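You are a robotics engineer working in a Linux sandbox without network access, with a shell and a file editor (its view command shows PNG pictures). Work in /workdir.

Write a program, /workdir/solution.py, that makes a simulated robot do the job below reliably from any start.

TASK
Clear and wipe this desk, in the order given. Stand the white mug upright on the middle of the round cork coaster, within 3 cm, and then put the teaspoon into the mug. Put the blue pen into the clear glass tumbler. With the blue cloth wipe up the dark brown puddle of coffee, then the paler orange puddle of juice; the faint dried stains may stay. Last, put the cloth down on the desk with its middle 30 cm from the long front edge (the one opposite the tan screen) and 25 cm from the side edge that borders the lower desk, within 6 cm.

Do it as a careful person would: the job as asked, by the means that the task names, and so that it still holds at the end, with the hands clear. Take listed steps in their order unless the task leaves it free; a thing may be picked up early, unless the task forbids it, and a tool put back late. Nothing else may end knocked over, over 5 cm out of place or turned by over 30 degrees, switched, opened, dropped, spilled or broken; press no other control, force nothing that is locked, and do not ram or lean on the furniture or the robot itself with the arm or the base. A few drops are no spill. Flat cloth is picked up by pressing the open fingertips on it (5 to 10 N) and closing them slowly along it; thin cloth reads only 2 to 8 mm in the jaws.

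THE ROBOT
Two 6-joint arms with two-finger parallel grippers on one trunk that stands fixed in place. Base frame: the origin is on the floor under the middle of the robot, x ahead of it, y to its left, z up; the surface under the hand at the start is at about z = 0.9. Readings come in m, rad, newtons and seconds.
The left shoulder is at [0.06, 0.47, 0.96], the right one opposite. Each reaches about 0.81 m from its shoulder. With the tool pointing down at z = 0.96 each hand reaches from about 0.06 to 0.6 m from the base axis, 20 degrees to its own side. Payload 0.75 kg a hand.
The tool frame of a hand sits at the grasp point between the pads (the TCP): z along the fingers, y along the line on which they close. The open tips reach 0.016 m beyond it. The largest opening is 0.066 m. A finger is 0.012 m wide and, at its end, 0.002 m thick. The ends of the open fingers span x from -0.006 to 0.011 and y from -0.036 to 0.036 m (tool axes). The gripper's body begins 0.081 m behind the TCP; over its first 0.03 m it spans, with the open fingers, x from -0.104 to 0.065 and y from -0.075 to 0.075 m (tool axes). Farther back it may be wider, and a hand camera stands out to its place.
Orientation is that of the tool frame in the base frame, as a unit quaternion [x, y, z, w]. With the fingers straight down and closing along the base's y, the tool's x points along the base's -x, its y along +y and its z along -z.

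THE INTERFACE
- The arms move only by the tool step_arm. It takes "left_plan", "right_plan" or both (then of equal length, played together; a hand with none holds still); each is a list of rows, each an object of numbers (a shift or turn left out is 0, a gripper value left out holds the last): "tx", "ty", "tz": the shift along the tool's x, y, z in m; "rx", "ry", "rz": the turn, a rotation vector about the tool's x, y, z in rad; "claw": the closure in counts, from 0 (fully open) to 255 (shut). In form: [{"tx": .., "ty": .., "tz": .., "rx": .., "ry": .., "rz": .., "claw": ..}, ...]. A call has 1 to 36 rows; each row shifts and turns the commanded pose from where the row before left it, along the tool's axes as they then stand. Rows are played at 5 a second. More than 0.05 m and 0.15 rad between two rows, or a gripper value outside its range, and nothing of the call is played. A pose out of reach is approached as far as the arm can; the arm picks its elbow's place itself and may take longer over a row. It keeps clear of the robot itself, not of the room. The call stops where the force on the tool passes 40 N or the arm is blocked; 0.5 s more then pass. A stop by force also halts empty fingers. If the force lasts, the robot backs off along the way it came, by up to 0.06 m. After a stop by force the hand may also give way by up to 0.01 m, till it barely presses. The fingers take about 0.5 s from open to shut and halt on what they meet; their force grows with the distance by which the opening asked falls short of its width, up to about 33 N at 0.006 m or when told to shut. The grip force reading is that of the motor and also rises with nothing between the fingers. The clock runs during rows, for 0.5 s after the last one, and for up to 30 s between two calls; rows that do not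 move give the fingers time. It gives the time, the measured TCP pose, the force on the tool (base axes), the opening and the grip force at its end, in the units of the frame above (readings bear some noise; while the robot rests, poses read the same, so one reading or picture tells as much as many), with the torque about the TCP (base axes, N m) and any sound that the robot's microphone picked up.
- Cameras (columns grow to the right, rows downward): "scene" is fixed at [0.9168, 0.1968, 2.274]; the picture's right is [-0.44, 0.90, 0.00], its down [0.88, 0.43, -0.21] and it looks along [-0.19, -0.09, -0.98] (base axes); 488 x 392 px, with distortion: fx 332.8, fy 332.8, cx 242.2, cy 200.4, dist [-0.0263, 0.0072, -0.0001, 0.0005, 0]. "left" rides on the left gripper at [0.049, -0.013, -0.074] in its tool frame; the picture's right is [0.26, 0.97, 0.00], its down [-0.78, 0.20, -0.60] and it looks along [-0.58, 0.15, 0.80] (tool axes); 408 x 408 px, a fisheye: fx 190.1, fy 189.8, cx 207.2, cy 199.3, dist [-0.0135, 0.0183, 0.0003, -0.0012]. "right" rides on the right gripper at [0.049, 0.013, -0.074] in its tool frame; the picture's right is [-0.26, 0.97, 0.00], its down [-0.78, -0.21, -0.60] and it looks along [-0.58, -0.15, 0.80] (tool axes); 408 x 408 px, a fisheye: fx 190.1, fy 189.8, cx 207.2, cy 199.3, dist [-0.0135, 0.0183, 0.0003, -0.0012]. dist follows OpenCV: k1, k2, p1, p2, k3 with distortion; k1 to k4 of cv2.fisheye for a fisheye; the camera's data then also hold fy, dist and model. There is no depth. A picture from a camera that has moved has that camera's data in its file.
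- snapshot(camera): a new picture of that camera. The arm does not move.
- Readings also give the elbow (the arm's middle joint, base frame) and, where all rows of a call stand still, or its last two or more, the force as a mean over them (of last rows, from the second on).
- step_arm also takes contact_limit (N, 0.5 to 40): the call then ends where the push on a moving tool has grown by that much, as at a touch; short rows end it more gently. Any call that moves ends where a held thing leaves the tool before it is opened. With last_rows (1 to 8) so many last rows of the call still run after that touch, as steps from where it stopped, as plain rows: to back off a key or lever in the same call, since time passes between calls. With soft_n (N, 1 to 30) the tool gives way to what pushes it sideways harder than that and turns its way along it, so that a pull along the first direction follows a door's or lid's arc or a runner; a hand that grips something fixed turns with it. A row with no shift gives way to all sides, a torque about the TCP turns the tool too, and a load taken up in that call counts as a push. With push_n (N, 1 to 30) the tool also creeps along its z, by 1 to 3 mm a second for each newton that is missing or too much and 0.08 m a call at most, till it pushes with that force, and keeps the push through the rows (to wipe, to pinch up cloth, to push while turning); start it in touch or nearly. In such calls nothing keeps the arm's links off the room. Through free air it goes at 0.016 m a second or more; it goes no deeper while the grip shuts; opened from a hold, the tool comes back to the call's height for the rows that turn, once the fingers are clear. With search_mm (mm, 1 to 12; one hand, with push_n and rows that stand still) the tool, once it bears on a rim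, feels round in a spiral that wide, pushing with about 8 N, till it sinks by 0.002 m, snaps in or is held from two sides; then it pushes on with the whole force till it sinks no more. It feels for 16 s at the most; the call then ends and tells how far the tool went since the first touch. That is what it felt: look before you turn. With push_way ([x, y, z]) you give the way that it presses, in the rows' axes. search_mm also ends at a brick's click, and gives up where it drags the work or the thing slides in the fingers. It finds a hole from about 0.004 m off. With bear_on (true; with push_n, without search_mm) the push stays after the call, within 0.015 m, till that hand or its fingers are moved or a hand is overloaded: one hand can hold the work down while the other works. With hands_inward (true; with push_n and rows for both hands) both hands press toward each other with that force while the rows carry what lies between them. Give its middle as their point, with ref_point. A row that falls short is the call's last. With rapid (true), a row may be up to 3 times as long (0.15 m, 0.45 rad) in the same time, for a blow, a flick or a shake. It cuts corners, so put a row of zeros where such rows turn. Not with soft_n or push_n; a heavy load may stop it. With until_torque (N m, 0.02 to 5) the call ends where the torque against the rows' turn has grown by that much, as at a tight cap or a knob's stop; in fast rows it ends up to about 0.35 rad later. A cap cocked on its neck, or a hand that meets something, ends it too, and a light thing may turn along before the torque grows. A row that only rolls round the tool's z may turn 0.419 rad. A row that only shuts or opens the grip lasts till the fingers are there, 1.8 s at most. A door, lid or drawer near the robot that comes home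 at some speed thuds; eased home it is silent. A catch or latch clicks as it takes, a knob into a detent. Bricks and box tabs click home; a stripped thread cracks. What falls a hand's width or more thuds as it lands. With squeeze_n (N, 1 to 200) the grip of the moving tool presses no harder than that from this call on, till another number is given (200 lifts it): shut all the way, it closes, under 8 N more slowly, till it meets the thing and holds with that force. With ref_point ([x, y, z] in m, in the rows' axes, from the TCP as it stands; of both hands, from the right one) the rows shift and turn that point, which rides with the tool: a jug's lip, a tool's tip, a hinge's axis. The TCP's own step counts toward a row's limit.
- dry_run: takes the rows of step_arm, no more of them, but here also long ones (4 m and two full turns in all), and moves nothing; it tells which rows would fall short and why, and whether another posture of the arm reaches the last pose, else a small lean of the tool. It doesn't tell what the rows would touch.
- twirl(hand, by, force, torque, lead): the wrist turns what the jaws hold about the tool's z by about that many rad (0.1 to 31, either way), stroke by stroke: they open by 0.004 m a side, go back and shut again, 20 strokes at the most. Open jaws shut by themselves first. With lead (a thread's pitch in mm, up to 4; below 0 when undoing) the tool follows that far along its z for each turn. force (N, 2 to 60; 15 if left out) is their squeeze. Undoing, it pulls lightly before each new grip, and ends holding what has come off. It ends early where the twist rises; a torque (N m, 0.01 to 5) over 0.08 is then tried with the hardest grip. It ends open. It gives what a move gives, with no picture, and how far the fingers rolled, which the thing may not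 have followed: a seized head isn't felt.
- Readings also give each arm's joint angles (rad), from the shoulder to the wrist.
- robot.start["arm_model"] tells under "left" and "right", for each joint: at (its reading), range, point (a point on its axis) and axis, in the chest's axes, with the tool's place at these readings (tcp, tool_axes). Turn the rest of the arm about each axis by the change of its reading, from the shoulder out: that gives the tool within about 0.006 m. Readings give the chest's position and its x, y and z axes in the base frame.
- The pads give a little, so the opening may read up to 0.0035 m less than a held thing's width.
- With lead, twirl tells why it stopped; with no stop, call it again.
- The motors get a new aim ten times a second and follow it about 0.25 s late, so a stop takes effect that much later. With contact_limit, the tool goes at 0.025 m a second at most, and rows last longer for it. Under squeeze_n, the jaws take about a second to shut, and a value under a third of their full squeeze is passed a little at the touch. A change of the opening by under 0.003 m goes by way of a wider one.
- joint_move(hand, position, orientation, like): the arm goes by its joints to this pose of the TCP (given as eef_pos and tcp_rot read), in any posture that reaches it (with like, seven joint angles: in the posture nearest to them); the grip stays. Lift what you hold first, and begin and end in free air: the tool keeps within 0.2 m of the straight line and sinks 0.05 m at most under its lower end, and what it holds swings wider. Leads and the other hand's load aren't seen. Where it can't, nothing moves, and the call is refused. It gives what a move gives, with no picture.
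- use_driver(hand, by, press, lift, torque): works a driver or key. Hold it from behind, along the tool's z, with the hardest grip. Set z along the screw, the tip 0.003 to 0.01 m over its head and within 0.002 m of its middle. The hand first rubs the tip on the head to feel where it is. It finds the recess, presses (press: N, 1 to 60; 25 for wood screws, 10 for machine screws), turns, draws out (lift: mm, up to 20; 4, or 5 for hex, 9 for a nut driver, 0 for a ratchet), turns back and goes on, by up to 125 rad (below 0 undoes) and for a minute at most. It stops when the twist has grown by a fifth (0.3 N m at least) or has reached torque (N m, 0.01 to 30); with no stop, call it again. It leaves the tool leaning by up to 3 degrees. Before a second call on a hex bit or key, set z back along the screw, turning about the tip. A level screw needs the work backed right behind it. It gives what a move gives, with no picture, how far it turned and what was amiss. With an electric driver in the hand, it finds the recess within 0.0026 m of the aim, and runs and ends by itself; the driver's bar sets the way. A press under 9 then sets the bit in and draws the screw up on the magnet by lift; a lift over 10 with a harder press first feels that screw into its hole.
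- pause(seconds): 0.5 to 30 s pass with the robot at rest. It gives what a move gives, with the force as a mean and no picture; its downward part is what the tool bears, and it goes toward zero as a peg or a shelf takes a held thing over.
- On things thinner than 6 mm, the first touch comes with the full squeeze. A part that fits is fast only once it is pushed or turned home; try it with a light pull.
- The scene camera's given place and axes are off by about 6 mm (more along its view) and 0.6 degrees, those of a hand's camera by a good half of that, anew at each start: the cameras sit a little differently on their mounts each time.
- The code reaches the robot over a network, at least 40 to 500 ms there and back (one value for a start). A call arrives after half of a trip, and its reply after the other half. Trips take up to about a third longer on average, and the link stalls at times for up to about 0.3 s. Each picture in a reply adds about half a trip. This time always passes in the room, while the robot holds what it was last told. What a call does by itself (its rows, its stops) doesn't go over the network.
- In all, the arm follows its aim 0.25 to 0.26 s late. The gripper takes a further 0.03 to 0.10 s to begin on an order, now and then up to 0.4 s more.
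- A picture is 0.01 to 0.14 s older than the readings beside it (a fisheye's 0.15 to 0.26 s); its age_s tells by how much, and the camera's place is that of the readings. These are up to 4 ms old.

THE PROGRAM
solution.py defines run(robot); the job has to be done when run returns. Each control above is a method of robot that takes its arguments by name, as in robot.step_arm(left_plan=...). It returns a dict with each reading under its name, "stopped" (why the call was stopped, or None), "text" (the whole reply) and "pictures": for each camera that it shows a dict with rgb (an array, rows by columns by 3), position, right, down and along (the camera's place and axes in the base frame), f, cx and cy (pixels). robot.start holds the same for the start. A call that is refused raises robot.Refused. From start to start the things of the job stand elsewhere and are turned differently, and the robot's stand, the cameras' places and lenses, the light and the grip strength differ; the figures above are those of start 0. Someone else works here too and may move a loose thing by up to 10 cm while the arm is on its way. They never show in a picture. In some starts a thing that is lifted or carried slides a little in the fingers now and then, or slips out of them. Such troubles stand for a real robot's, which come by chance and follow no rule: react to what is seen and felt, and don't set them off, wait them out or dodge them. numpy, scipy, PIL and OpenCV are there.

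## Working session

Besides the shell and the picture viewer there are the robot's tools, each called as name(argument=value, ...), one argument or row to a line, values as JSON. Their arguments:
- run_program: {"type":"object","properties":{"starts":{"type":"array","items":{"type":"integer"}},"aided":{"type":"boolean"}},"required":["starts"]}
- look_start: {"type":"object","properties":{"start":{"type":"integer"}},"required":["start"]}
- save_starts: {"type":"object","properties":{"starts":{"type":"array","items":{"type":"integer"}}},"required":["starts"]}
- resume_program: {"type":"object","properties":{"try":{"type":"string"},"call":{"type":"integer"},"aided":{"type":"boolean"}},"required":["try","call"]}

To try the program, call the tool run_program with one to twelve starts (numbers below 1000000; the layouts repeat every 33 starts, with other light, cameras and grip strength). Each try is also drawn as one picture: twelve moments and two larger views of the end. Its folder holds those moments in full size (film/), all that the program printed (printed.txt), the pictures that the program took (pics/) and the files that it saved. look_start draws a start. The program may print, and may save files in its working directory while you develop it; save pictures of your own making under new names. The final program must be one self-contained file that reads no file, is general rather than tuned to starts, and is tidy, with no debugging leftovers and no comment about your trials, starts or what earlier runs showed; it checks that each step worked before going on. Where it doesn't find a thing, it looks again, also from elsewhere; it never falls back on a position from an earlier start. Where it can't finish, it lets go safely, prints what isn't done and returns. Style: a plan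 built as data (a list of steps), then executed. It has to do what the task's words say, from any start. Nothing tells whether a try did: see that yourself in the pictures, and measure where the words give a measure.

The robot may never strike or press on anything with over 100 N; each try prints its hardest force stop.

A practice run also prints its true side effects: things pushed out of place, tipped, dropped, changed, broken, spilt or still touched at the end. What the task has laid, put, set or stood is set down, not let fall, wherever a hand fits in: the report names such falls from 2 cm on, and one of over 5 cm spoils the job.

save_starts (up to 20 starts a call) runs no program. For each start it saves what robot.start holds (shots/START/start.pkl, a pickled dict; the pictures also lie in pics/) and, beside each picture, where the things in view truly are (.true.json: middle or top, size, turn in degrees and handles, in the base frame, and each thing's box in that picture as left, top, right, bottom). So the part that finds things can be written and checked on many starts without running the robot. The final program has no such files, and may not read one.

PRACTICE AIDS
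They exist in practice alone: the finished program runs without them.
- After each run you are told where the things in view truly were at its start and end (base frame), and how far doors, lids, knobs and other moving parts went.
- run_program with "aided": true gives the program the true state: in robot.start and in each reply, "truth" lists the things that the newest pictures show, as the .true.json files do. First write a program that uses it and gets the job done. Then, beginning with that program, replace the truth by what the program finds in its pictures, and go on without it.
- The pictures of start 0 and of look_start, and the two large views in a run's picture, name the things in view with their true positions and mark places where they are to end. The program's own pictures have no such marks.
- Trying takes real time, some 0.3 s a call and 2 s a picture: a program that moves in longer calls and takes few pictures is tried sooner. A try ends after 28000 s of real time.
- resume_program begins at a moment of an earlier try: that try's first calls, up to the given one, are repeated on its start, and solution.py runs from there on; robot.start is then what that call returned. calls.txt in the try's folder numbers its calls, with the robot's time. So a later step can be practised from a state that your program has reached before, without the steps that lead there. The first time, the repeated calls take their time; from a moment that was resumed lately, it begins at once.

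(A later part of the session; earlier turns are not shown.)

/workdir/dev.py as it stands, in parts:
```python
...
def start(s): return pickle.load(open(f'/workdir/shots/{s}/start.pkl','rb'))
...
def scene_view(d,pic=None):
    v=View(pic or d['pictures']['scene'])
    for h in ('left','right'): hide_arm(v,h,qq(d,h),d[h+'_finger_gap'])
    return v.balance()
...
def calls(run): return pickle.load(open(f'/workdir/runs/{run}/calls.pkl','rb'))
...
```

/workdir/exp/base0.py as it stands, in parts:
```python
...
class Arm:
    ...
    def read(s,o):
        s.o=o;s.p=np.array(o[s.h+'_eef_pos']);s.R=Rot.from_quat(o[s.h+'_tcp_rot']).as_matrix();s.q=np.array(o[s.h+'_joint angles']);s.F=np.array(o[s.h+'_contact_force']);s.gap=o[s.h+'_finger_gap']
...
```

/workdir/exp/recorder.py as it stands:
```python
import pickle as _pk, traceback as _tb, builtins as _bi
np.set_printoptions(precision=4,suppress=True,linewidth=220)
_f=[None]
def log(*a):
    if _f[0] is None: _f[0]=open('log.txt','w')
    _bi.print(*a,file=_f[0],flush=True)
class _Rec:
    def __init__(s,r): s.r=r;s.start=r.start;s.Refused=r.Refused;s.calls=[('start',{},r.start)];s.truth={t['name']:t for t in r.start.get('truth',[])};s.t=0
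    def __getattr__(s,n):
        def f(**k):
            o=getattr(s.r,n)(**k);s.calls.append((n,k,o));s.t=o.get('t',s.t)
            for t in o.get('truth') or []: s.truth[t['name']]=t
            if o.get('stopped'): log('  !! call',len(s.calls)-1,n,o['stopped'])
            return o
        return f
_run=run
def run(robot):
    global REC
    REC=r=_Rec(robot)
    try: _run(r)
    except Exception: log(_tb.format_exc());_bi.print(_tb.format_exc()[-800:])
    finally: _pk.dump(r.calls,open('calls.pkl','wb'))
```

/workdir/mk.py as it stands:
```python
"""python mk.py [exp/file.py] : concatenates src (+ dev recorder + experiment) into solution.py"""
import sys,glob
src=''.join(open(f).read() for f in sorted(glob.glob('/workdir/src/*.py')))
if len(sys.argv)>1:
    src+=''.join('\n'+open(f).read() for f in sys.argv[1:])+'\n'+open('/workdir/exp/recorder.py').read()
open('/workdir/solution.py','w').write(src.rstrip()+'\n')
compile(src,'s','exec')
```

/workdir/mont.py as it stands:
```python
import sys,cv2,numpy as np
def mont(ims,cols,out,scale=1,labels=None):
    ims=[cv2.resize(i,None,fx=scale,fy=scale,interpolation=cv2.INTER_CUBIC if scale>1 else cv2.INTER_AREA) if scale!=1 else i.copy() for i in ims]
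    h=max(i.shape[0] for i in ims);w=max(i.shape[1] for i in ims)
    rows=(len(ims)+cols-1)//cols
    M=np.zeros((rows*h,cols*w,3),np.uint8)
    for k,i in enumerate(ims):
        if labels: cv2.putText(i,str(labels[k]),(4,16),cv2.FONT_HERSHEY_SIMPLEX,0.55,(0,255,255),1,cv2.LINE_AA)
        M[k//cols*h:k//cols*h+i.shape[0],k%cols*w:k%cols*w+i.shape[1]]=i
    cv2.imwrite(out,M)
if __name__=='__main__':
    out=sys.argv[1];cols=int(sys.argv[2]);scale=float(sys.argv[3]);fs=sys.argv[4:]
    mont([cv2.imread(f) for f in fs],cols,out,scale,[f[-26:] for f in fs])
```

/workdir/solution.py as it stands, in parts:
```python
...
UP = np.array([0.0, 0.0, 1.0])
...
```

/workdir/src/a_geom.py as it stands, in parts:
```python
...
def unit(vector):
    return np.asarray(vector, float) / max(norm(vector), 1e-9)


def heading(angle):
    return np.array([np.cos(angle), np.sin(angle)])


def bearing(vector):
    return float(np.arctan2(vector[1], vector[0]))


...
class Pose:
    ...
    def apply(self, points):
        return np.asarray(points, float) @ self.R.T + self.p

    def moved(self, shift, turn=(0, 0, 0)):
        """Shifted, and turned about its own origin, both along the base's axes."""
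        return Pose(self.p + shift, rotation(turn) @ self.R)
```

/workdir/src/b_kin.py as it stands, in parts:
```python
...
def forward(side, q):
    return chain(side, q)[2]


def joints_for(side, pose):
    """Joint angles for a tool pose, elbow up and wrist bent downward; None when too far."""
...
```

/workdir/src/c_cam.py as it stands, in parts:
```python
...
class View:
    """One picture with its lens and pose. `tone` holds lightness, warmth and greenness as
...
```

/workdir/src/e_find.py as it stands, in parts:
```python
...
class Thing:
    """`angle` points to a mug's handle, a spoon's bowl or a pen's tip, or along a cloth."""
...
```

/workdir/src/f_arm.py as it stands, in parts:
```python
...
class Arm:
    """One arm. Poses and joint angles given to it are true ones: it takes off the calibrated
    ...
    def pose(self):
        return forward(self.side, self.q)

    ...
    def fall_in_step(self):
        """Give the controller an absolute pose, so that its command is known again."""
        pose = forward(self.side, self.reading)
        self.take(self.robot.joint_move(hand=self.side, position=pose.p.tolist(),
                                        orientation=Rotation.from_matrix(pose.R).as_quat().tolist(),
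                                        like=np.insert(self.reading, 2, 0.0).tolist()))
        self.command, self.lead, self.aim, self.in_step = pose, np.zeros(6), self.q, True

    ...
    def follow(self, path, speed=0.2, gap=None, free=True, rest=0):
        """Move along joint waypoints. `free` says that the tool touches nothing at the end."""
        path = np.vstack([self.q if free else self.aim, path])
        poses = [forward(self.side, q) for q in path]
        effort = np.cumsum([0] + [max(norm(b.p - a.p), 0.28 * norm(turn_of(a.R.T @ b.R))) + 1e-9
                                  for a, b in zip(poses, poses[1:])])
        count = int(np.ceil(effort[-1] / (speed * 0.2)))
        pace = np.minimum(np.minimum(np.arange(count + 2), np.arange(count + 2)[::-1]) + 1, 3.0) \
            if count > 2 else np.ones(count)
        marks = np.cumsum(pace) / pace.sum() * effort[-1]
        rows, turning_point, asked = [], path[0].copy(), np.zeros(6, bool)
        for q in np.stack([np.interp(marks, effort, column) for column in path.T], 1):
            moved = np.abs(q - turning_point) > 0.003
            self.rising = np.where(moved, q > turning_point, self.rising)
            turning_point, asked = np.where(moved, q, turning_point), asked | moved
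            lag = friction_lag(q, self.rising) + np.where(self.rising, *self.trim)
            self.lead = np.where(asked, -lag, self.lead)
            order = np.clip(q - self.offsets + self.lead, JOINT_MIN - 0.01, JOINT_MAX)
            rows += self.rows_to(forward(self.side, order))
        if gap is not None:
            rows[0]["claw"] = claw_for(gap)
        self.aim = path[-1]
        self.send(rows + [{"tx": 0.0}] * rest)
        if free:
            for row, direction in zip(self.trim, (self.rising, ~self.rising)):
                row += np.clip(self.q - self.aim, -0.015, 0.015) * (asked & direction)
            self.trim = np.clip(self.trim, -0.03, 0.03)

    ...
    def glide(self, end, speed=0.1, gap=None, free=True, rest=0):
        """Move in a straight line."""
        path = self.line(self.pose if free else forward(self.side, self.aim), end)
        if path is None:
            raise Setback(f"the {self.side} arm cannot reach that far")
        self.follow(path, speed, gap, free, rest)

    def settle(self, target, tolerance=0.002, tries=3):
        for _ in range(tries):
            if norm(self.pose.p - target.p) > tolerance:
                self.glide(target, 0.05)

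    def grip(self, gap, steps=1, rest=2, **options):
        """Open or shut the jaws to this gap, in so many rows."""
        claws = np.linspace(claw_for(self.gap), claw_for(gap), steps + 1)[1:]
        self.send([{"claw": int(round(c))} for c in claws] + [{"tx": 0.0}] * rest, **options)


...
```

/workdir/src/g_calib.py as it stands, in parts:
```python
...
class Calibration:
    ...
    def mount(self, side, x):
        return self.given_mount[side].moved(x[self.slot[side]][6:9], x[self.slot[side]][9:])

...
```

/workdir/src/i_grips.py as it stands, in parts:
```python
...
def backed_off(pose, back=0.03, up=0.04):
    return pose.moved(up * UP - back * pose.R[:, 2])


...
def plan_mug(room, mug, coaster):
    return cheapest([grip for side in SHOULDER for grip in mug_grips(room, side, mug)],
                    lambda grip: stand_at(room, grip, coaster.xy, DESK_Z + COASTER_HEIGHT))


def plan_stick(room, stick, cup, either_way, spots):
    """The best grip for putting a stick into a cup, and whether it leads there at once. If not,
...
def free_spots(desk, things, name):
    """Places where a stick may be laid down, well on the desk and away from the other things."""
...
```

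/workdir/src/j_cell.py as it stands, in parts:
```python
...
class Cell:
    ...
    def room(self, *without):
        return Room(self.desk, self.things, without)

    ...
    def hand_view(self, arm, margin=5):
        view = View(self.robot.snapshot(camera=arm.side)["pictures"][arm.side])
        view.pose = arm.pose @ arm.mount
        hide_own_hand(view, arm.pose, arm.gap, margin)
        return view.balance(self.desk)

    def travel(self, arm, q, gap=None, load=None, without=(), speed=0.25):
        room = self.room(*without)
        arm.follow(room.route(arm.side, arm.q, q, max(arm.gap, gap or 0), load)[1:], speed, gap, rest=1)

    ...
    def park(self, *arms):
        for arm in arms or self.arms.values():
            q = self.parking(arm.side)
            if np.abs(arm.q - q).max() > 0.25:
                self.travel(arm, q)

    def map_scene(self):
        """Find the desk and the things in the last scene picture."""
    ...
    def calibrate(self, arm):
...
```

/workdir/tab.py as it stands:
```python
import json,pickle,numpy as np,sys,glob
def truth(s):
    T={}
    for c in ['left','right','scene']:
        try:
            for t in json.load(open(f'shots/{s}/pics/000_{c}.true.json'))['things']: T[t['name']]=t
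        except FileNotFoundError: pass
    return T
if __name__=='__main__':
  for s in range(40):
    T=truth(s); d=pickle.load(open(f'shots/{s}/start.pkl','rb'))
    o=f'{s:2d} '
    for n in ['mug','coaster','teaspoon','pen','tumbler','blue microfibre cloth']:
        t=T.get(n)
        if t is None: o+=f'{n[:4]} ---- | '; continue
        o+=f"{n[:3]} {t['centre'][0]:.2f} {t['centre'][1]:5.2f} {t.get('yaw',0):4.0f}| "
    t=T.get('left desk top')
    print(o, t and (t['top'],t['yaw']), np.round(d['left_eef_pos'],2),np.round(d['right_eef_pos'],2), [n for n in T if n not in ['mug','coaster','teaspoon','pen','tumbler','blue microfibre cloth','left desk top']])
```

```bash
cd /workdir; python - <<'E'
s=open('src/f_arm.py').read()
s=s.replace("row += np.clip(self.q - self.aim, -0.015, 0.015) * (asked & direction)","row += 0.7 * np.clip(self.q - self.aim, -0.015, 0.015) * (asked & direction)")
s=s.replace('''    def grip(self''','''    def touch(self, pose, way=-UP, most=0.02):
        """Go to a pose and on along the way, till the tool no longer follows. Tells whether
        it has met something."""
        self.glide(pose, 0.03, free=False)
        for beyond in np.arange(0.004, most + 1e-6, 0.004):
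            before = self.pose.p
            self.glide(pose.moved(beyond * way), 0.03, free=False)
            if (self.pose.p - before) @ way < 0.0015 and (pose.p - self.pose.p) @ way + beyond > 0.003:
                return True
        return False

    def grip(self''')
open('src/f_arm.py','w').write(s)
E
cat > exp/common.py <<'E'
NAMES={'mug':'mug','coaster':'coaster','spoon':'teaspoon','pen':'pen','tumbler':'tumbler','cloth':'blue microfibre cloth'}
def cmp(cell,T):
    o=''
    for k,n in NAMES.items():
        if k in cell.things and n in T:
            c=np.array(T[n]['centre'][:2])-(0.019*heading(np.radians(T[n]['yaw'])) if k=='mug' else 0)
            o+=f' {k} {np.round((cell.things[k].xy-c)*1e3,1)}'
        else: o+=f' {k} --'
    log(o)
def tr(*names):
    for k in names:
        t=REC.truth.get(NAMES[k])
        if t: log('     TRUE',k,{a:b for a,b in t.items() if a not in('name','box','handles')})
_f0=Arm.follow
def _fol(s,path,*a,**k):
    _f0(s,path,*a,**k);log('  #',len(REC.calls)-1,'t',REC.t,s.side,'p',s.pose.p,'err',np.round((s.pose.p-forward(s.side,s.aim).p)*1e3,1),'dq',np.round((s.q-s.aim)*1e3),s.rising*1,'F',s.force,'gap',s.gap)
Arm.follow=_fol
_g0=Arm.grip
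def _grip(s,*a,**k):
    _g0(s,*a,**k);log('  #',len(REC.calls)-1,'t',REC.t,s.side,'grip',a,'p',s.pose.p,'gap',s.gap)
Arm.grip=_grip
def prepare(robot,sides=('right','left')):
    cell=Cell(robot)
    cell.scene=cell.scene_view(robot.start['pictures']['scene']);cell.map_scene()
    for a in cell.arms.values(): a.fall_in_step()
    cell.park()
    cell.scene=cell.scene_view();cell.map_scene();cmp(cell,robot.truth)
    for s in sides:
        a=cell.arms[s]
        log('miss',cell.calibrate(a),len(cell.calibration.sightings),np.degrees(a.offsets));cmp(cell,robot.truth)
        cell.park(a)
    log('X',repr(list(cell.calibration.x)))
    return cell
E
cat > exp/e2.py <<'E'
def shot(cell,arm,*n,scene=True):
    cell.hand_view(arm)
    if scene: cell.scene_view()
    tr(*n)
def run(robot):
    cell=prepare(robot);F=cell.things
    g=plan_mug(cell.room('mug'),F['mug'],F['coaster']);arm=cell.arms[g.side];log('MUG',g.cost)
    cell.travel(arm,joints_for(g.side,backed_off(g.grasp)),g.gap);shot(cell,arm,'mug')
    arm.glide(g.grasp,0.06);arm.settle(g.grasp);shot(cell,arm,'mug',scene=False)
    arm.grip(0,4);shot(cell,arm,'mug',scene=False)
    up=g.grasp.moved(0.03*UP);arm.glide(up,0.05);arm.settle(up,0.003);shot(cell,arm,'mug',scene=False)
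    arm.glide(g.delivery[0],0.08);arm.settle(g.delivery[0]);shot(cell,arm,'mug','coaster')
    log('touch',arm.touch(g.delivery[1]));shot(cell,arm,'mug',scene=False)
    arm.grip(MUG_GAP,4);arm.glide(backed_off(g.delivery[1]),0.06);shot(cell,arm,'mug','coaster')
    M=g.delivery[1]@g.held;F['mug']=Thing(M.p[:2],bearing(M.R[:,0]))
    for k,cup in (('spoon','mug'),('pen','tumbler')):
      for _ in range(2):
        g,direct=plan_stick(cell.room(k),F[k],F[cup],k=='pen',free_spots(cell.desk,F,k));log('PLAN',k,g.side,g.cost,direct)
        if cell.arms[g.side] is not arm: cell.park(arm)
        arm=cell.arms[g.side]
        cell.travel(arm,joints_for(g.side,backed_off(g.grasp)),g.gap);shot(cell,arm,k)
        near=g.grasp.moved(0.012*UP);arm.glide(near,0.06);arm.settle(near)
        log('touch',arm.touch(g.grasp));shot(cell,arm,k,scene=False)
        arm.grip(0,4);shot(cell,arm,k,scene=False)
        arm.glide(backed_off(g.grasp),0.06);shot(cell,arm,k)
        load=g.held.apply(STICK_LOAD);log('expect',(arm.pose@g.held).p)
        cell.travel(arm,joints_for(g.side,g.delivery[0]),load=load,without=(k,),speed=0.15);arm.settle(g.delivery[0]);shot(cell,arm,k,cup);log('expect',(arm.pose@g.held).p)
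        way=unit(g.delivery[1].p-g.delivery[0].p)
        arm.glide(g.delivery[1].moved(-0.012*way),0.05);log('touch',arm.touch(g.delivery[1],way));shot(cell,arm,k,cup);log('expect',(arm.pose@g.held).p)
        arm.grip(0.03,4);shot(cell,arm,k,scene=False)
        arm.glide(backed_off(g.delivery[1],0.05,0.02) if direct else backed_off(g.delivery[1]),0.06);shot(cell,arm,k,cup)
        if direct: F.pop(k);F[cup].filled=True;break
        L=g.delivery[-1]@g.held;F[k]=Thing(L.p[:2],bearing(L.R[:,0]))
    cell.park();cell.scene_view()
E
python mk.py exp/common.py exp/e2.py
```

```text
(no output)
```

run_program(
  starts=[0],
  aided=true,
)

```text
start 0: the program ran to its end; ended at 207 s after 103 calls; force stops 0; side effects: none; picture: runs/009_start0/film.png
truly, at the start (base frame, m): mug middle [0.38, -0.101, 0.947], turned -45.0 degrees; coaster middle [0.61, -0.099, 0.903], turned -141.0 degrees; teaspoon middle [0.443, 0.03, 0.907], turned -83.0 degrees; pen middle [0.57, 0.092, 0.905], turned -45.0 degrees; tumbler middle [0.616, 0.161, 0.946], turned -164.0 degrees; blue microfibre cloth middle [0.372, -0.322, 0.909], its own corners [[0.486, -0.306, 0.903], [0.461, -0.317, 0.925], [0.458, -0.321, 0.928], [0.485, -0.307, 0.901]], 14% lying open; left desk top top [0.891, -0.184, 0.9], turned -135.0 degrees
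truly, at the end (base frame, m): mug middle [0.617, -0.104, 0.953], turned -60.0 degrees; coaster middle [0.61, -0.099, 0.903], turned -141.0 degrees; teaspoon middle [0.584, -0.081, 0.978], turned -29.0 degrees; pen middle [0.564, 0.098, 0.905], turned -46.0 degrees; tumbler middle [0.616, 0.161, 0.946], turned -164.0 degrees; blue microfibre cloth middle [0.372, -0.322, 0.909], its own corners [[0.486, -0.306, 0.903], [0.461, -0.317, 0.925], [0.458, -0.321, 0.928], [0.485, -0.307, 0.901]], 14% lying open; left desk top top [0.891, -0.184, 0.9], turned -135.0 degrees
File "solution.py", line 835, in glide
    self.follow(path, speed, gap, free, rest)
    ~~~~~~~~~~~^^^^^^^^^^^^^^^^^^^^^^^^^^^^^^
  File "solution.py", line 1403, in _fol
    _f0(s,path,*a,**k);log('  #',len(REC.calls)-1,'t',REC.t,s.side,'p',s.pose.p,'err',np.round((s.pose.p-forward(s.side,s.aim).p)*1e3,1),'dq',np.round((s.q-s.aim)*1e3),s.rising*1,'F',s.force,'gap',s.gap)
    ~~~^^^^^^^^^^^^^^^
  File "solution.py", line 816, in follow
    self.send(rows + [{"tx": 0.0}] * rest)
    ~~~~~~~~~^^^^^^^^^^^^^^^^^^^^^^^^^^^^^
  File "solution.py", line 775, in send
    raise Setback(f"the {self.side} arm stopped: {reply['stopped'] or 'out of reach'}")
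<run_path>.Setback: the left arm stopped: stopped in row 8 (left hand): the held thing left the tool; the commanded pose is now the measured one
```

```bash
cd /workdir; R=$(ls -t runs | head -1); sed -n '/^X/,$p' runs/$R/log.txt | cut -c1-200
```

```text
X [np.float64(0.0012548321855789136), np.float64(-0.002992013116130007), np.float64(-0.0035987075000409926), np.float64(0.0022193252044235444), np.float64(-0.008850510899986888), np.float64(0.00152234
MUG 0.4772350384933051
  # 33 t 91.8 right p [ 0.3251 -0.0802  1.0495] err [-0.3 -0.5  0.8] dq [ 1. -2. -1. -3.  4.  1.] [1 1 1 0 0 1] F [0.1 0.5 6. ] gap 0.0401
     TRUE mug {'centre': [0.38, -0.101, 0.947], 'size': [0.116, 0.078, 0.095], 'yaw': -45.0, 'tilt': 0, 'foot_top_z': [0.9, 0.995]}
  # 36 t 95.6 right p [ 0.335  -0.0624  0.9844] err [-1.5  1.5 -1.3] dq [ 4.  5. -5.  2.  7. -7.] [1 1 1 0 0 1] F [-0.2 -0.5  4.8] gap 0.0401
  # 37 t 96.6 right p [ 0.3388 -0.0655  0.9827] err [ 2.3 -1.6 -3. ] dq [-5.  5.  2. -3. -2.  2.] [0 0 1 0 0 1] F [ 7.1 12.9 -0.6] gap 0.0401
  # 38 t 97.7 right p [ 0.3372 -0.0646  0.9847] err [ 0.7 -0.7 -1. ] dq [-3.  1.  2.  6. -2. -5.] [1 0 1 0 0 1] F [ 7.9 12.5 -2.7] gap 0.0401
     TRUE mug {'centre': [0.38, -0.101, 0.947], 'size': [0.116, 0.078, 0.095], 'yaw': -45.0, 'tilt': 0, 'foot_top_z': [0.9, 0.995]}
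  # 40 t 101.1 right grip (0, 4) p [ 0.3359 -0.0648  0.9851] gap 0.0087
     TRUE mug {'centre': [0.372, -0.103, 0.948], 'size': [0.116, 0.078, 0.095], 'yaw': -51.0, 'tilt': 0, 'foot_top_z': [0.9, 0.995]}
  # 42 t 103.8 right p [ 0.3337 -0.064   1.009 ] err [-2.8 -0.1 -6.7] dq [ 2.  8.  4. 13.  6.  1.] [1 0 0 1 1 1] F [  3.7   2.9 -10.9] gap 0.0073
  # 43 t 105.0 right p [ 0.3349 -0.0629  1.0133] err [-1.6  1.  -2.3] dq [ 2.  5. -3. 10.  6.  3.] [1 0 0 0 0 1] F [ 2.2  4.5 -9. ] gap 0.0072
  # 44 t 106.0 right p [ 0.3373 -0.0627  1.0183] err [0.9 1.2 2.6] dq [ 2. -1. -5. -8. -3. 15.] [1 0 0 0 0 1] F [ 5.6  7.5 -6.3] gap 0.0072
  # 45 t 107.1 right p [ 0.3357 -0.0641  1.0147] err [-0.8 -0.2 -0.9] dq [ 2. -2.  6. -3. -7. 11.] [1 0 1 1 0 0] F [10.  16.3 -2.1] gap 0.0072
     TRUE mug {'centre': [0.377, -0.098, 0.974], 'size': [0.116, 0.078, 0.095], 'yaw': -46.0, 'tilt': 5, 'foot_top_z': [0.921, 1.027]}
  # 47 t 112.2 right p [ 0.5815 -0.0666  1.0101] err [ 0.2 -1.4 -6.6] dq [-4.  8.  2.  7.  5.  3.] [0 1 0 0 1 1] F [-22.2 -18.   -8.9] gap 0.0072
  # 48 t 113.3 right p [ 0.5794 -0.0611  1.0127] err [-1.9  4.  -4. ] dq [  9.  10.  -7. -12.   3.  15.] [1 0 0 0 0 1] F [12.8 10.9 -4.5] gap 0.0072
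  # 49 t 114.4 right p [ 0.5799 -0.062   1.0175] err [-1.4  3.2  0.8] dq [ 5.  1. -2. -1. -4.  8.] [0 0 1 1 0 0] F [27.  22.7  1.9] gap 0.0072
  # 50 t 115.6 right p [ 0.5808 -0.0655  1.0165] err [-0.5 -0.3 -0.2] dq [-2. -1.  2.  7.  1. -8.] [0 0 1 1 1 0] F [10.6  8.7 -5.9] gap 0.0072
     TRUE mug {'centre': [0.613, -0.109, 0.975], 'size': [0.116, 0.078, 0.095], 'yaw': -61.0, 'tilt': 5, 'foot_top_z': [0.922, 1.027]}
     TRUE coaster {'centre': [0.61, -0.099, 0.903], 'size': [0.1, 0.1, 0.006], 'yaw': -141.0, 'tilt': 0, 'foot_top_z': [0.9, 0.906]}
  # 53 t 119.0 right p [ 0.583  -0.0669  0.9972] err [ 1.7 -1.8  5.5] dq [ -4.  -3. -10.  -0.   9.  -2.] [0 0 1 1 0 0] F [25.3 19.4  2.2] gap 0.0072
  # 54 t 120.1 right p [ 0.5833 -0.0668  0.9968] err [ 2.  -1.6  9.1] dq [ -4.  -6. -15.  -1.  11.  -1.] [0 0 1 1 0 0] F [23.5 17.6  4.1] gap 0.0072
touch True
     TRUE mug {'centre': [0.615, -0.108, 0.956], 'size': [0.116, 0.078, 0.095], 'yaw': -61.0, 'tilt': 6, 'foot_top_z': [0.902, 1.009]}
  # 56 t 122.8 right grip (0.04, 4) p [ 0.5834 -0.066   0.9989] gap 0.0399
  # 57 t 125.0 right p [ 0.568  -0.0791  1.0636] err [ 1.4 -1.5  8.9] dq [-5. -9. -6.  7. -3. -2.] [0 0 0 0 1 1] F [ 3.   2.6 -6.1] gap 0.0399
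     TRUE mug {'centre': [0.616, -0.104, 0.953], 'size': [0.116, 0.078, 0.095], 'yaw': -60.0, 'tilt': 0, 'foot_top_z': [0.906, 1.001]}
     TRUE coaster {'centre': [0.61, -0.098, 0.903], 'size': [0.1, 0.1, 0.006], 'yaw': -141.0, 'tilt': 0, 'foot_top_z': [0.9, 0.906]}
PLAN spoon left 1.5864581392402999 True
  # 60 t 130.3 right p [ 0.2179 -0.4016  1.2295] err [-4.3 -0.2  4.5] dq [ 12. -15.  -6.  -3.   0.  14.] [0 0 1 0 1 1] F [6.6 3.5 9.6] gap 0.0399
  # 61 t 133.8 left p [0.4378 0.0742 0.9874] err [ 4.1 -1.3  0.6] dq [ -4.  12. -22.   1.   4.  -8.] [1 1 0 1 0 0] F [-16.6  17.   -6. ] gap 0.0401
     TRUE spoon {'centre': [0.443, 0.03, 0.907], 'size': [0.14, 0.029, 0.014], 'yaw': -83.0, 'tilt': 0, 'foot_top_z': [0.9, 0.914]}
  # 64 t 137.2 left p [0.4349 0.0668 0.9359] err [ 0.5 -2.4  6.3] dq [ 2. -9. -5.  1. -4. -2.] [1 1 1 1 0 0] F [ 2.1 -1.6  6. ] gap 0.0401
  # 65 t 138.2 left p [0.4328 0.0683 0.9308] err [-1.6 -0.9  1.3] dq [ 4. -6.  5. -3. -4.  1.] [1 1 1 1 1 0] F [ 1.6 -0.5  4.7] gap 0.0401
  # 66 t 139.3 left p [0.4348 0.0716 0.9256] err [ 0.4  2.4 -3.9] dq [-3.  7. -2. -3.  8.  1.] [0 1 0 1 1 0] F [-12.3  10.   -1. ] gap 0.0401
  # 67 t 140.3 left p [0.4364 0.0706 0.9263] err [ 2.   1.4 -3.2] dq [-5.  7. -3.  1.  0. -4.] [0 0 0 1 0 0] F [ 8.5 -9.6 -2.6] gap 0.0401
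  # 68 t 142.2 left p [0.4364 0.0704 0.9185] err [2.  1.2 1. ] dq [-5. -3.  3.  2. -5.  1.] [0 1 1 1 0 0] F [ 2.8 -3.4  5.1] gap 0.0401
  # 69 t 143.3 left p [0.4364 0.0704 0.918 ] err [2.  1.2 4.5] dq [-5. -6. -3.  2.  3.  3.] [0 1 1 1 0 0] F [ 1.3 -0.6  8.4] gap 0.0402
touch True
     TRUE spoon {'centre': [0.443, 0.03, 0.907], 'size': [0.14, 0.029, 0.014], 'yaw': -83.0, 'tilt': 0, 'foot_top_z': [0.9, 0.914]}
  # 71 t 146.3 left grip (0, 4) p [0.4367 0.0697 0.9176] gap 0.0076
     TRUE spoon {'centre': [0.441, 0.029, 0.907], 'size': [0.14, 0.029, 0.014], 'yaw': -83.0, 'tilt': 1, 'foot_top_z': [0.9, 0.914]}
  # 73 t 149.4 left p [0.4351 0.0795 0.9821] err [ 1.4  4.1 -4.8] dq [ -4.  -4.  21.  -9. -12.   2.] [0 0 0 0 1 1] F [ 1.8 -0.6 -7.5] gap 0.0075
     TRUE spoon {'centre': [0.44, 0.039, 0.971], 'size': [0.14, 0.029, 0.014], 'yaw': -83.0, 'tilt': 2, 'foot_top_z': [0.963, 0.98]}
expect [0.4404 0.0351 0.9691]
  # 76 t 157.0 left p [ 0.5662 -0.0746  1.1296] err [-0.9 -0.9  3.2] dq [  2.   1. -11.  12.   3. -15.] [1 1 0 0 0 0] F [-13.1  18.2   1.6] gap 0.0075
  # 77 t 158.1 left p [ 0.566  -0.0757  1.1287] err [-1.1 -2.   2.2] dq [  2.   3. -11.   7.  -2. -13.] [1 1 1 0 0 1] F [0.6 0.1 4.3] gap 0.0075
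  # 78 t 159.2 left p [ 0.5658 -0.076   1.1276] err [-1.3 -2.3  1.1] dq [  2.   3.  -8.   3.  -4. -10.] [1 0 1 0 0 1] F [  9.1 -10.2  -1.5] gap 0.0075
  # 79 t 160.4 left p [ 0.5666 -0.0746  1.1202] err [-0.5 -0.9 -6.3] dq [  2.   3.  10. -16.   3.  16.] [1 0 1 0 1 1] F [ 10.  -11.4  -3.7] gap 0.0075
     TRUE spoon {'centre': [0.582, -0.08, 1.08], 'size': [0.14, 0.029, 0.014], 'yaw': -30.0, 'tilt': 100, 'foot_top_z': [1.01, 1.15]}
     TRUE mug {'centre': [0.616, -0.104, 0.953], 'size': [0.116, 0.078, 0.095], 'yaw': -60.0, 'tilt': 0, 'foot_top_z': [0.906, 1.001]}
expect [ 0.5839 -0.0844  1.078 ]
  # 82 t 164.8 left p [ 0.5811 -0.081   1.0299] err [-0.5  1.1 -1.4] dq [ -0.  -5.  13. -14.   3.   3.] [0 1 1 0 1 1] F [-4.5  3.6  4.4] gap 0.0075
  # 83 t 166.7 left p [ 0.5829 -0.0831  1.0237] err [-0.5  0.1  4.3] dq [  1.  -5.  -1.   3.   3. -11.] [0 1 0 0 1 1] F [-14.5  15.9   6.2] gap 0.0075
  # 84 t 167.8 left p [ 0.5839 -0.0828  1.0229] err [-0.1  0.8  7.4] dq [ -0. -10.   1.  -3.   1.  -9.] [0 1 0 0 1 1] F [-7.9  6.6  7.2] gap 0.0075
touch True
     TRUE spoon {'centre': [0.598, -0.088, 0.982], 'size': [0.14, 0.029, 0.014], 'yaw': -26.0, 'tilt': 99, 'foot_top_z': [0.912, 1.052]}
     TRUE mug {'centre': [0.617, -0.104, 0.953], 'size': [0.116, 0.078, 0.095], 'yaw': -60.0, 'tilt': 0, 'foot_top_z': [0.906, 1.001]}
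expect [ 0.6018 -0.0928  0.9811]
  # 87 t 172.7 left grip (0.03, 4) p [ 0.5835 -0.0834  1.0244] gap 0.0295
     TRUE spoon {'centre': [0.584, -0.081, 0.978], 'size': [0.14, 0.029, 0.014], 'yaw': -29.0, 'tilt': 113, 'foot_top_z': [0.911, 1.046]}
  # 89 t 175.5 left p [ 0.5403 -0.0595  1.04  ] err [ 0.1 -1.3 -1.1] dq [ 2.  8. -7. -3.  8.  2.] [1 0 1 0 1 1] F [ 15.7 -20.2  -4.3] gap 0.0295
     TRUE spoon {'centre': [0.584, -0.081, 0.978], 'size': [0.14, 0.029, 0.014], 'yaw': -29.0, 'tilt': 113, 'foot_top_z': [0.911, 1.046]}
     TRUE mug {'centre': [0.617, -0.104, 0.953], 'size': [0.116, 0.078, 0.095], 'yaw': -60.0, 'tilt': 0, 'foot_top_z': [0.906, 1.001]}
PLAN pen left 1.145564367610687 True
  # 93 t 193.0 left p [0.5159 0.1421 0.9808] err [-0.9 -0.6  3.6] dq [ 4. -7.  1. -9. -1. 15.] [0 1 1 1 1 1] F [-1.2  0.1  3.8] gap 0.0406
     TRUE pen {'centre': [0.57, 0.092, 0.905], 'size': [0.142, 0.012, 0.01], 'yaw': -45.0, 'tilt': 0, 'foot_top_z': [0.9, 0.91]}
  # 96 t 196.4 left p [0.5279 0.131  0.9237] err [-1.8  1.4 -1.9] dq [-1. -3.  9.  6. -1. 13.] [1 1 0 1 0 0] F [-12.7   8.9   1. ] gap 0.0406
  # 97 t 197.4 left p [0.5306 0.1304 0.9245] err [ 0.9  0.9 -1. ] dq [-1.  1.  2. -2. -6. -1.] [1 1 0 0 0 0] F [-12.3   9.3   0.9] gap 0.0406
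  # 98 t 199.3 left p [0.532  0.1295 0.915 ] err [2.3 0.  1.5] dq [-1.  1. -5. -5. -3. 14.] [1 1 1 1 0 0] F [ 1.4  1.7 10.3] gap 0.0403
  # 99 t 200.4 left p [0.5319 0.1296 0.9139] err [2.2 0.1 4.4] dq [-1. -4. -4. -5. -3. 15.] [1 1 1 1 0 0] F [ 0.6  1.6 15.3] gap 0.0403
touch True
     TRUE pen {'centre': [0.57, 0.092, 0.905], 'size': [0.142, 0.012, 0.01], 'yaw': -45.0, 'tilt': 0, 'foot_top_z': [0.9, 0.91]}
  # 101 t 203.2 left grip (0, 4) p [0.5336 0.1308 0.9145] gap 0.0109
     TRUE pen {'centre': [0.572, 0.093, 0.905], 'size': [0.142, 0.012, 0.01], 'yaw': -45.0, 'tilt': 2, 'foot_top_z': [0.9, 0.91]}
  !! call 103 step_arm stopped in row 8 (left hand): the held thing left the tool; the commanded pose is now the measured one
Traceback (most recent call last):
  File "solution.py", line 1476, in run
    try: _run(r)
         ~~~~^^^
  File "solution.py", line 1446, in run
    arm.glide(backed_off(g.grasp),0.06);shot(cell,arm,k)
    ~~~~~~~~~^^^^^^^^^^^^^^^^^^^^^^^^^^
  File "solution.py", line 835, in glide
    self.follow(path, speed, gap, free, rest)
    ~~~~~~~~~~~^^^^^^^^^^^^^^^^^^^^^^^^^^^^^^
  File "solution.py", line 1403, in _fol
    _f0(s,path,*a,**k);log('  #',len(REC.calls)-1,'t',REC.t,s.side,'p',s.pose.p,'err',np.round((s.pose.p-forward(s.side,s.aim).p)*1e3,1),'dq',np.round((s.q-s.aim)*1e3),s.rising*1,'F',s.force,'gap',s.g
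    ~~~^^^^^^^^^^^^^^^
  File "solution.py", line 816, in follow
    self.send(rows + [{"tx": 0.0}] * rest)
    ~~~~~~~~~^^^^^^^^^^^^^^^^^^^^^^^^^^^^^
  File "solution.py", line 775, in send
    raise Setback(f"the {self.side} arm stopped: {reply['stopped'] or 'out of reach'}")
<run_path>.Setback: the left arm stopped: stopped in row 8 (left hand): the held thing left the tool; the commanded pose is now the measured one
```

```bash
cd /workdir; R=runs/$(ls -t runs | head -1); F=$(ls $R/pics/*{left,right}.png | sort | tail -20); python mont.py v/a.png 5 0.85 $F; echo $F | tr ' ' '\n' | xargs -n1 basename | tr '\n' ' '; tail -8 $R/calls.txt | cut -c1-300
```

```text
038_left.png 041_left.png 045_right.png 050_right.png 053_right.png 059_right.png 065_right.png 069_right.png 073_right.png 078_left.png 087_left.png 089_left.png 091_left.png 099_left.png 104_left.png 107_left.png 109_left.png 114_left.png 120_left.png 122_left.png 96 196.4 s step_arm
97 197.4 s step_arm
98 199.3 s step_arm
99 200.4 s step_arm
100 200.8 s snapshot
101 203.2 s step_arm
102 203.6 s snapshot
103 206.4 s step_arm
```

View /workdir/v/a.png

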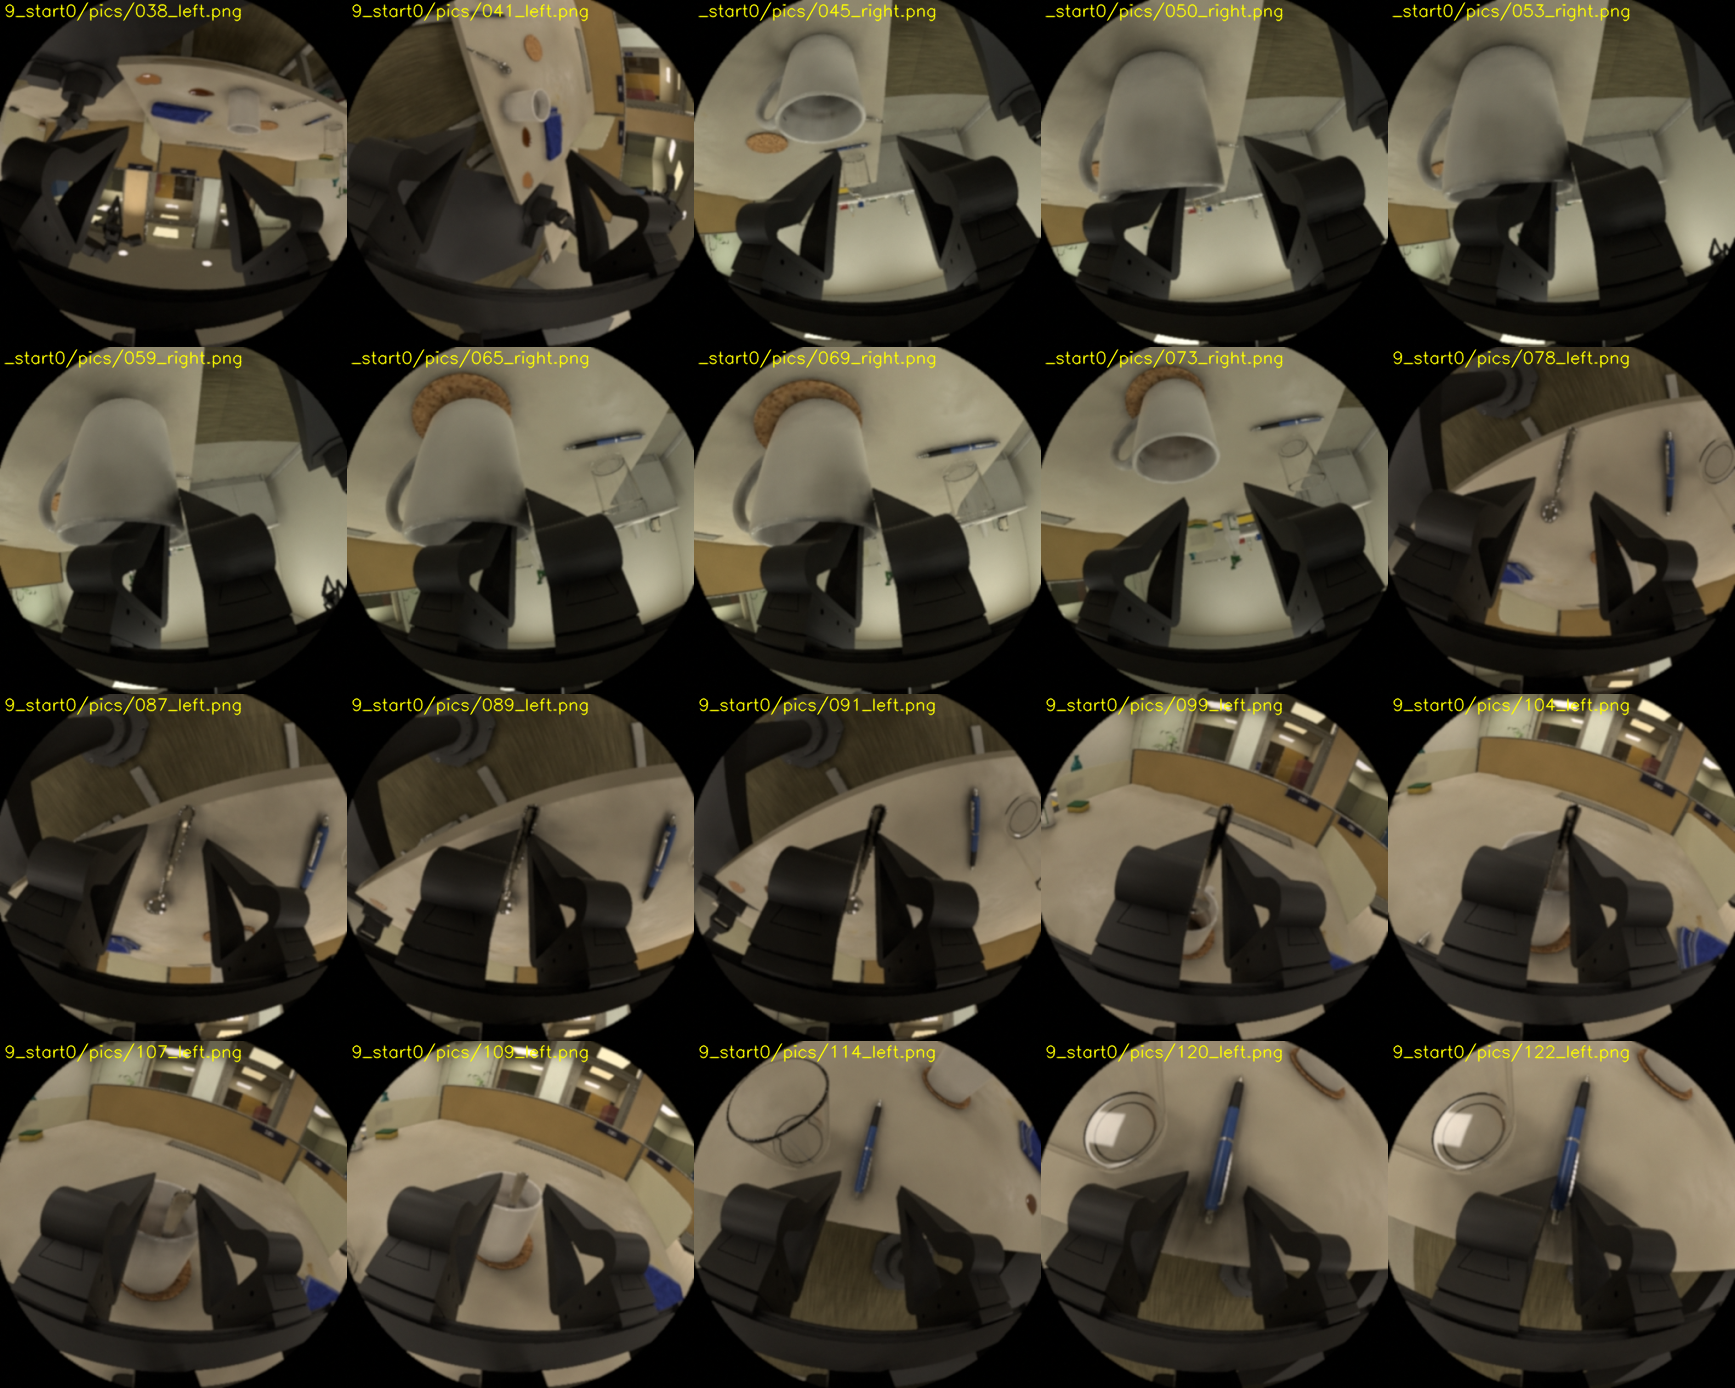

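```bash
cd /workdir; python - <<'E'
exec(open('/workdir/dev.py').read())
C=calls('009_start0')
for i in (101,103):
    print(C[i][0],len(C[i][1]['left_plan']));print(C[i][2]['text'][:900]);print([t for t in C[i][2].get('truth',[]) if t['name']=='pen'])
print(C[71][2]['left_grip_force'],C[73][2]['left_grip_force'],C[40][2]['right_grip_force'])
print(np.array([[r.get(k,0) for k in ('tx','ty','tz','rx','ry','rz')] for r in C[103][1]['left_plan']]))
v=View(C[102][2]['pictures']['left']);v2=View(C[100][2]['pictures']['left'])
mont([np.clip(x.rgb[20:260,100:320,::-1]*1.6,0,255).astype(np.uint8) for x in (v2,v)],2,'v/a.png',3.5)
E
```

```text
step_arm 6
t: 203.2
left_eef_pos: [0.5315, 0.1334, 0.9116]
left_tcp_rot: [0.87, -0.372, 0.301, 0.122]
left_contact_force: [-5.9, 5.5, 6.8]
left_mean force: [-4.22, 4.66, 8.75]
left_moment: [-0.08, -0.39, 0.07]
left_finger_gap: 0.0109
left_grip_force: 32.9
left_joint angles: [0.574, 0.471, 0.0, 1.552, 0.283, 0.485, 2.698]
left_elbow: [0.2237, 0.3657, 1.2004]
right_eef_pos: [0.2214, -0.4068, 1.2302]
right_tcp_rot: [-0.223, 0.968, -0.002, 0.11]
right_contact_force: [1.7, 0.5, 1.8]
right_mean force: [1.31, 0.54, 2.64]
right_moment: [-0.02, 0.13, 0.03]
right_finger_gap: 0.0399
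right_grip_force: 0.0
right_joint angles: [0.429, -0.564, 0.0, 1.492, -0.052, 1.997, -0.051]
right_elbow: [-0.0389, -0.5133, 1.2431]
left joints allow a turn about the tool's z of: [5.76, -0.349]
chest position: [0.0001, -0.0, 0.9601]
chest axes: [[1.0, 0.0, 0.0001], [0.0, 1.0, 0.0], [-0.0001, 0.0, 1.0]]
[{'name': 'pen', 'centre': [0.572, 0.093, 0.905], 'size': [0.142, 0.012, 0.01], 'yaw': -45.0, 'tilt': 2, 'foot_top_z': [0.9, 0.91]}]
step_arm 8
t: 206.4
left_eef_pos: [0.5179, 0.1445, 0.9778]
left_tcp_rot: [0.865, -0.381, 0.302, 0.12]
left_contact_force: [1.1, -0.9, 3.8]
left_moment: [0.25, 0.24, -0.09]
left_finger_gap: 0.0001
left_grip_force: 24.5
left_joint angles: [0.569, 0.333, 0.0, 1.536, 0.234, 0.634, 2.738]
left_elbow: [0.1865, 0.3882, 1.2247]
right_eef_pos: [0.2214, -0.4068, 1.2301]
right_tcp_rot: [-0.223, 0.968, -0.002, 0.11]
right_contact_force: [0.7, -0.3, 1.1]
right_moment: [-0.03, 0.24, 0.01]
right_finger_gap: 0.0399
right_grip_force: 0.0
right_joint angles: [0.429, -0.564, 0.0, 1.492, -0.052, 1.997, -0.051]
right_elbow: [-0.0389, -0.5133, 1.2431]
left joints allow a turn about the tool's z of: [5.76, -0.175]
chest position: [0.0002, -0.0, 0.9601]
chest axes: [[1.0, 0.0, 0.0], [0.0, 1.0, 0.0], [0.0, 0.0, 1.0]]
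stopped in row 8 (left hand): the held thing left the tool; the commanded pose is now the measured one
[{'name': 'pen', 'centre': [0.564, 0.098, 0.905], 'size': [0.142, 0.012, 0.01], 'yaw': -46.0, 'tilt': 0, 'foot_top_z': [0.9, 0.91]}]
32.9 33.1 33.1
[[ 0.0232 -0.0048 -0.0285  0.0195  0.0555  0.0194]
 [ 0.0024  0.0002 -0.0068 -0.0005 -0.0018  0.0007]
 [ 0.0037  0.0003 -0.0102 -0.0008 -0.0027  0.001 ]
 [ 0.0036  0.0003 -0.0102 -0.0008 -0.0027  0.001 ]
 [ 0.0036  0.0003 -0.0103 -0.0007 -0.0027  0.001 ]
 [ 0.0096 -0.004  -0.0132  0.0062  0.0117 -0.0015]
 [ 0.0024  0.0002 -0.0069 -0.0005 -0.0018  0.0007]
 [ 0.0012  0.0001 -0.0034 -0.0002 -0.0009  0.0003]]
```

View /workdir/v/a.png

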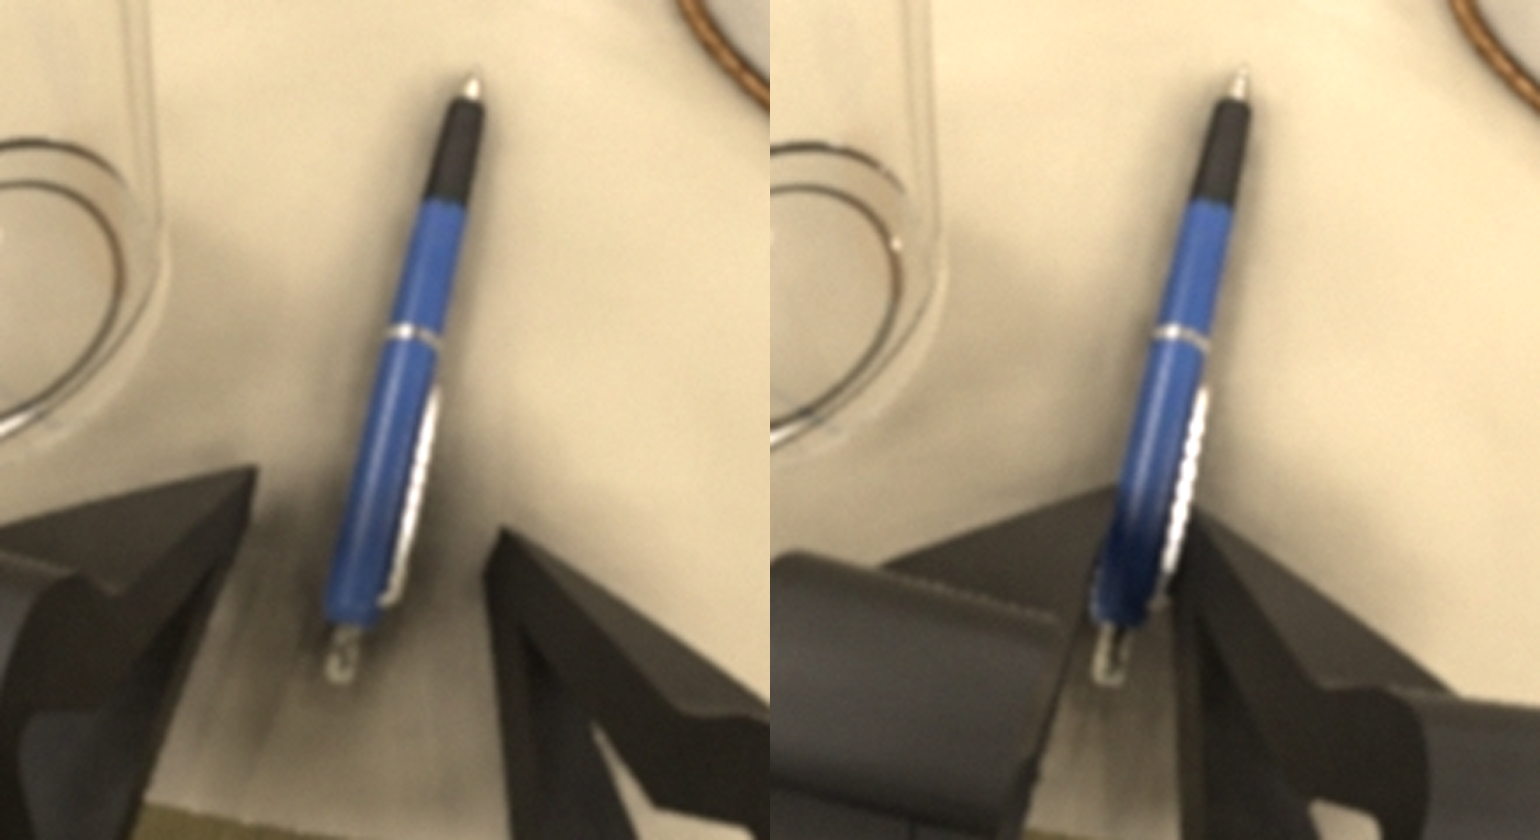

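```bash
cd /workdir; cat >> exp/common.py <<'E'
def resumed(robot,X):
    st=dict(robot.pause(seconds=0.5));st['pictures']={c:robot.snapshot(camera=c)['pictures'][c] for c in ('scene','left','right')}
    robot.start=st;cell=Cell(robot);cell.calibration.x=np.array(X)
    for side,arm in cell.arms.items():
        arm.offsets,arm.mount=cell.calibration.x[cell.calibration.slot[side]][:6],cell.calibration.mount(side,cell.calibration.x)
        arm.fall_in_step()
    cell.scene=cell.scene_view(st['pictures']['scene']);cell.map_scene();log(cell.desk)
    return cell
E
sed -i "s/log('X',repr(list(cell.calibration.x)))/log('X',cell.calibration.x.round(6).tolist())/" exp/common.py
python - <<'E'
import re
l=[x for x in open('/workdir/runs/009_start0/log.txt') if x.startswith('X ')][0]
X=[round(float(v),6) for v in re.findall(r'float64\(([^)]*)\)',l)]
open('/workdir/exp/x009.py','w').write(f'X={X}\n')
E
cat > exp/e3.py <<'E'
def run(robot):
    cell=resumed(robot,X);arm=cell.arms['left'];P=arm.pose;log(arm.gap)
    try:
        for k in range(1,11):
            arm.glide(P.moved(k*0.007*UP),0.03);tr('pen')
        cell.hand_view(arm)
        for k in range(3): robot.pause(seconds=2);tr('pen')
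        arm.glide(P,0.03);tr('pen')
    except Setback as e: log(e);tr('pen')
E
python mk.py exp/common.py exp/x009.py exp/e3.py
```

```text
(no output)
```

resume_program(
  try="009_start0",
  call=101,
  aided=true,
)

```text
start 0: the program ran to its end; ended at 216 s after 9 calls; force stops 0; side effects: none; picture: runs/010_start0/film.png
truly, at the start (base frame, m): mug middle [0.38, -0.101, 0.947], turned -45.0 degrees; coaster middle [0.61, -0.099, 0.903], turned -141.0 degrees; teaspoon middle [0.443, 0.03, 0.907], turned -83.0 degrees; pen middle [0.57, 0.092, 0.905], turned -45.0 degrees; tumbler middle [0.616, 0.161, 0.946], turned -164.0 degrees; blue microfibre cloth middle [0.372, -0.322, 0.909], its own corners [[0.486, -0.306, 0.903], [0.461, -0.317, 0.925], [0.458, -0.321, 0.928], [0.485, -0.307, 0.901]], 14% lying open; left desk top top [0.891, -0.184, 0.9], turned -135.0 degrees
truly, at the end (base frame, m): mug middle [0.617, -0.104, 0.953], turned -60.0 degrees; coaster middle [0.61, -0.099, 0.903], turned -141.0 degrees; teaspoon middle [0.584, -0.081, 0.978], turned -29.0 degrees; pen middle [0.569, 0.094, 0.905], turned -44.0 degrees; tumbler middle [0.616, 0.161, 0.946], turned -164.0 degrees; blue microfibre cloth middle [0.372, -0.322, 0.909], its own corners [[0.486, -0.306, 0.903], [0.461, -0.317, 0.925], [0.458, -0.321, 0.928], [0.485, -0.307, 0.901]], 14% lying open; left desk top top [0.891, -0.184, 0.9], turned -135.0 degrees
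```

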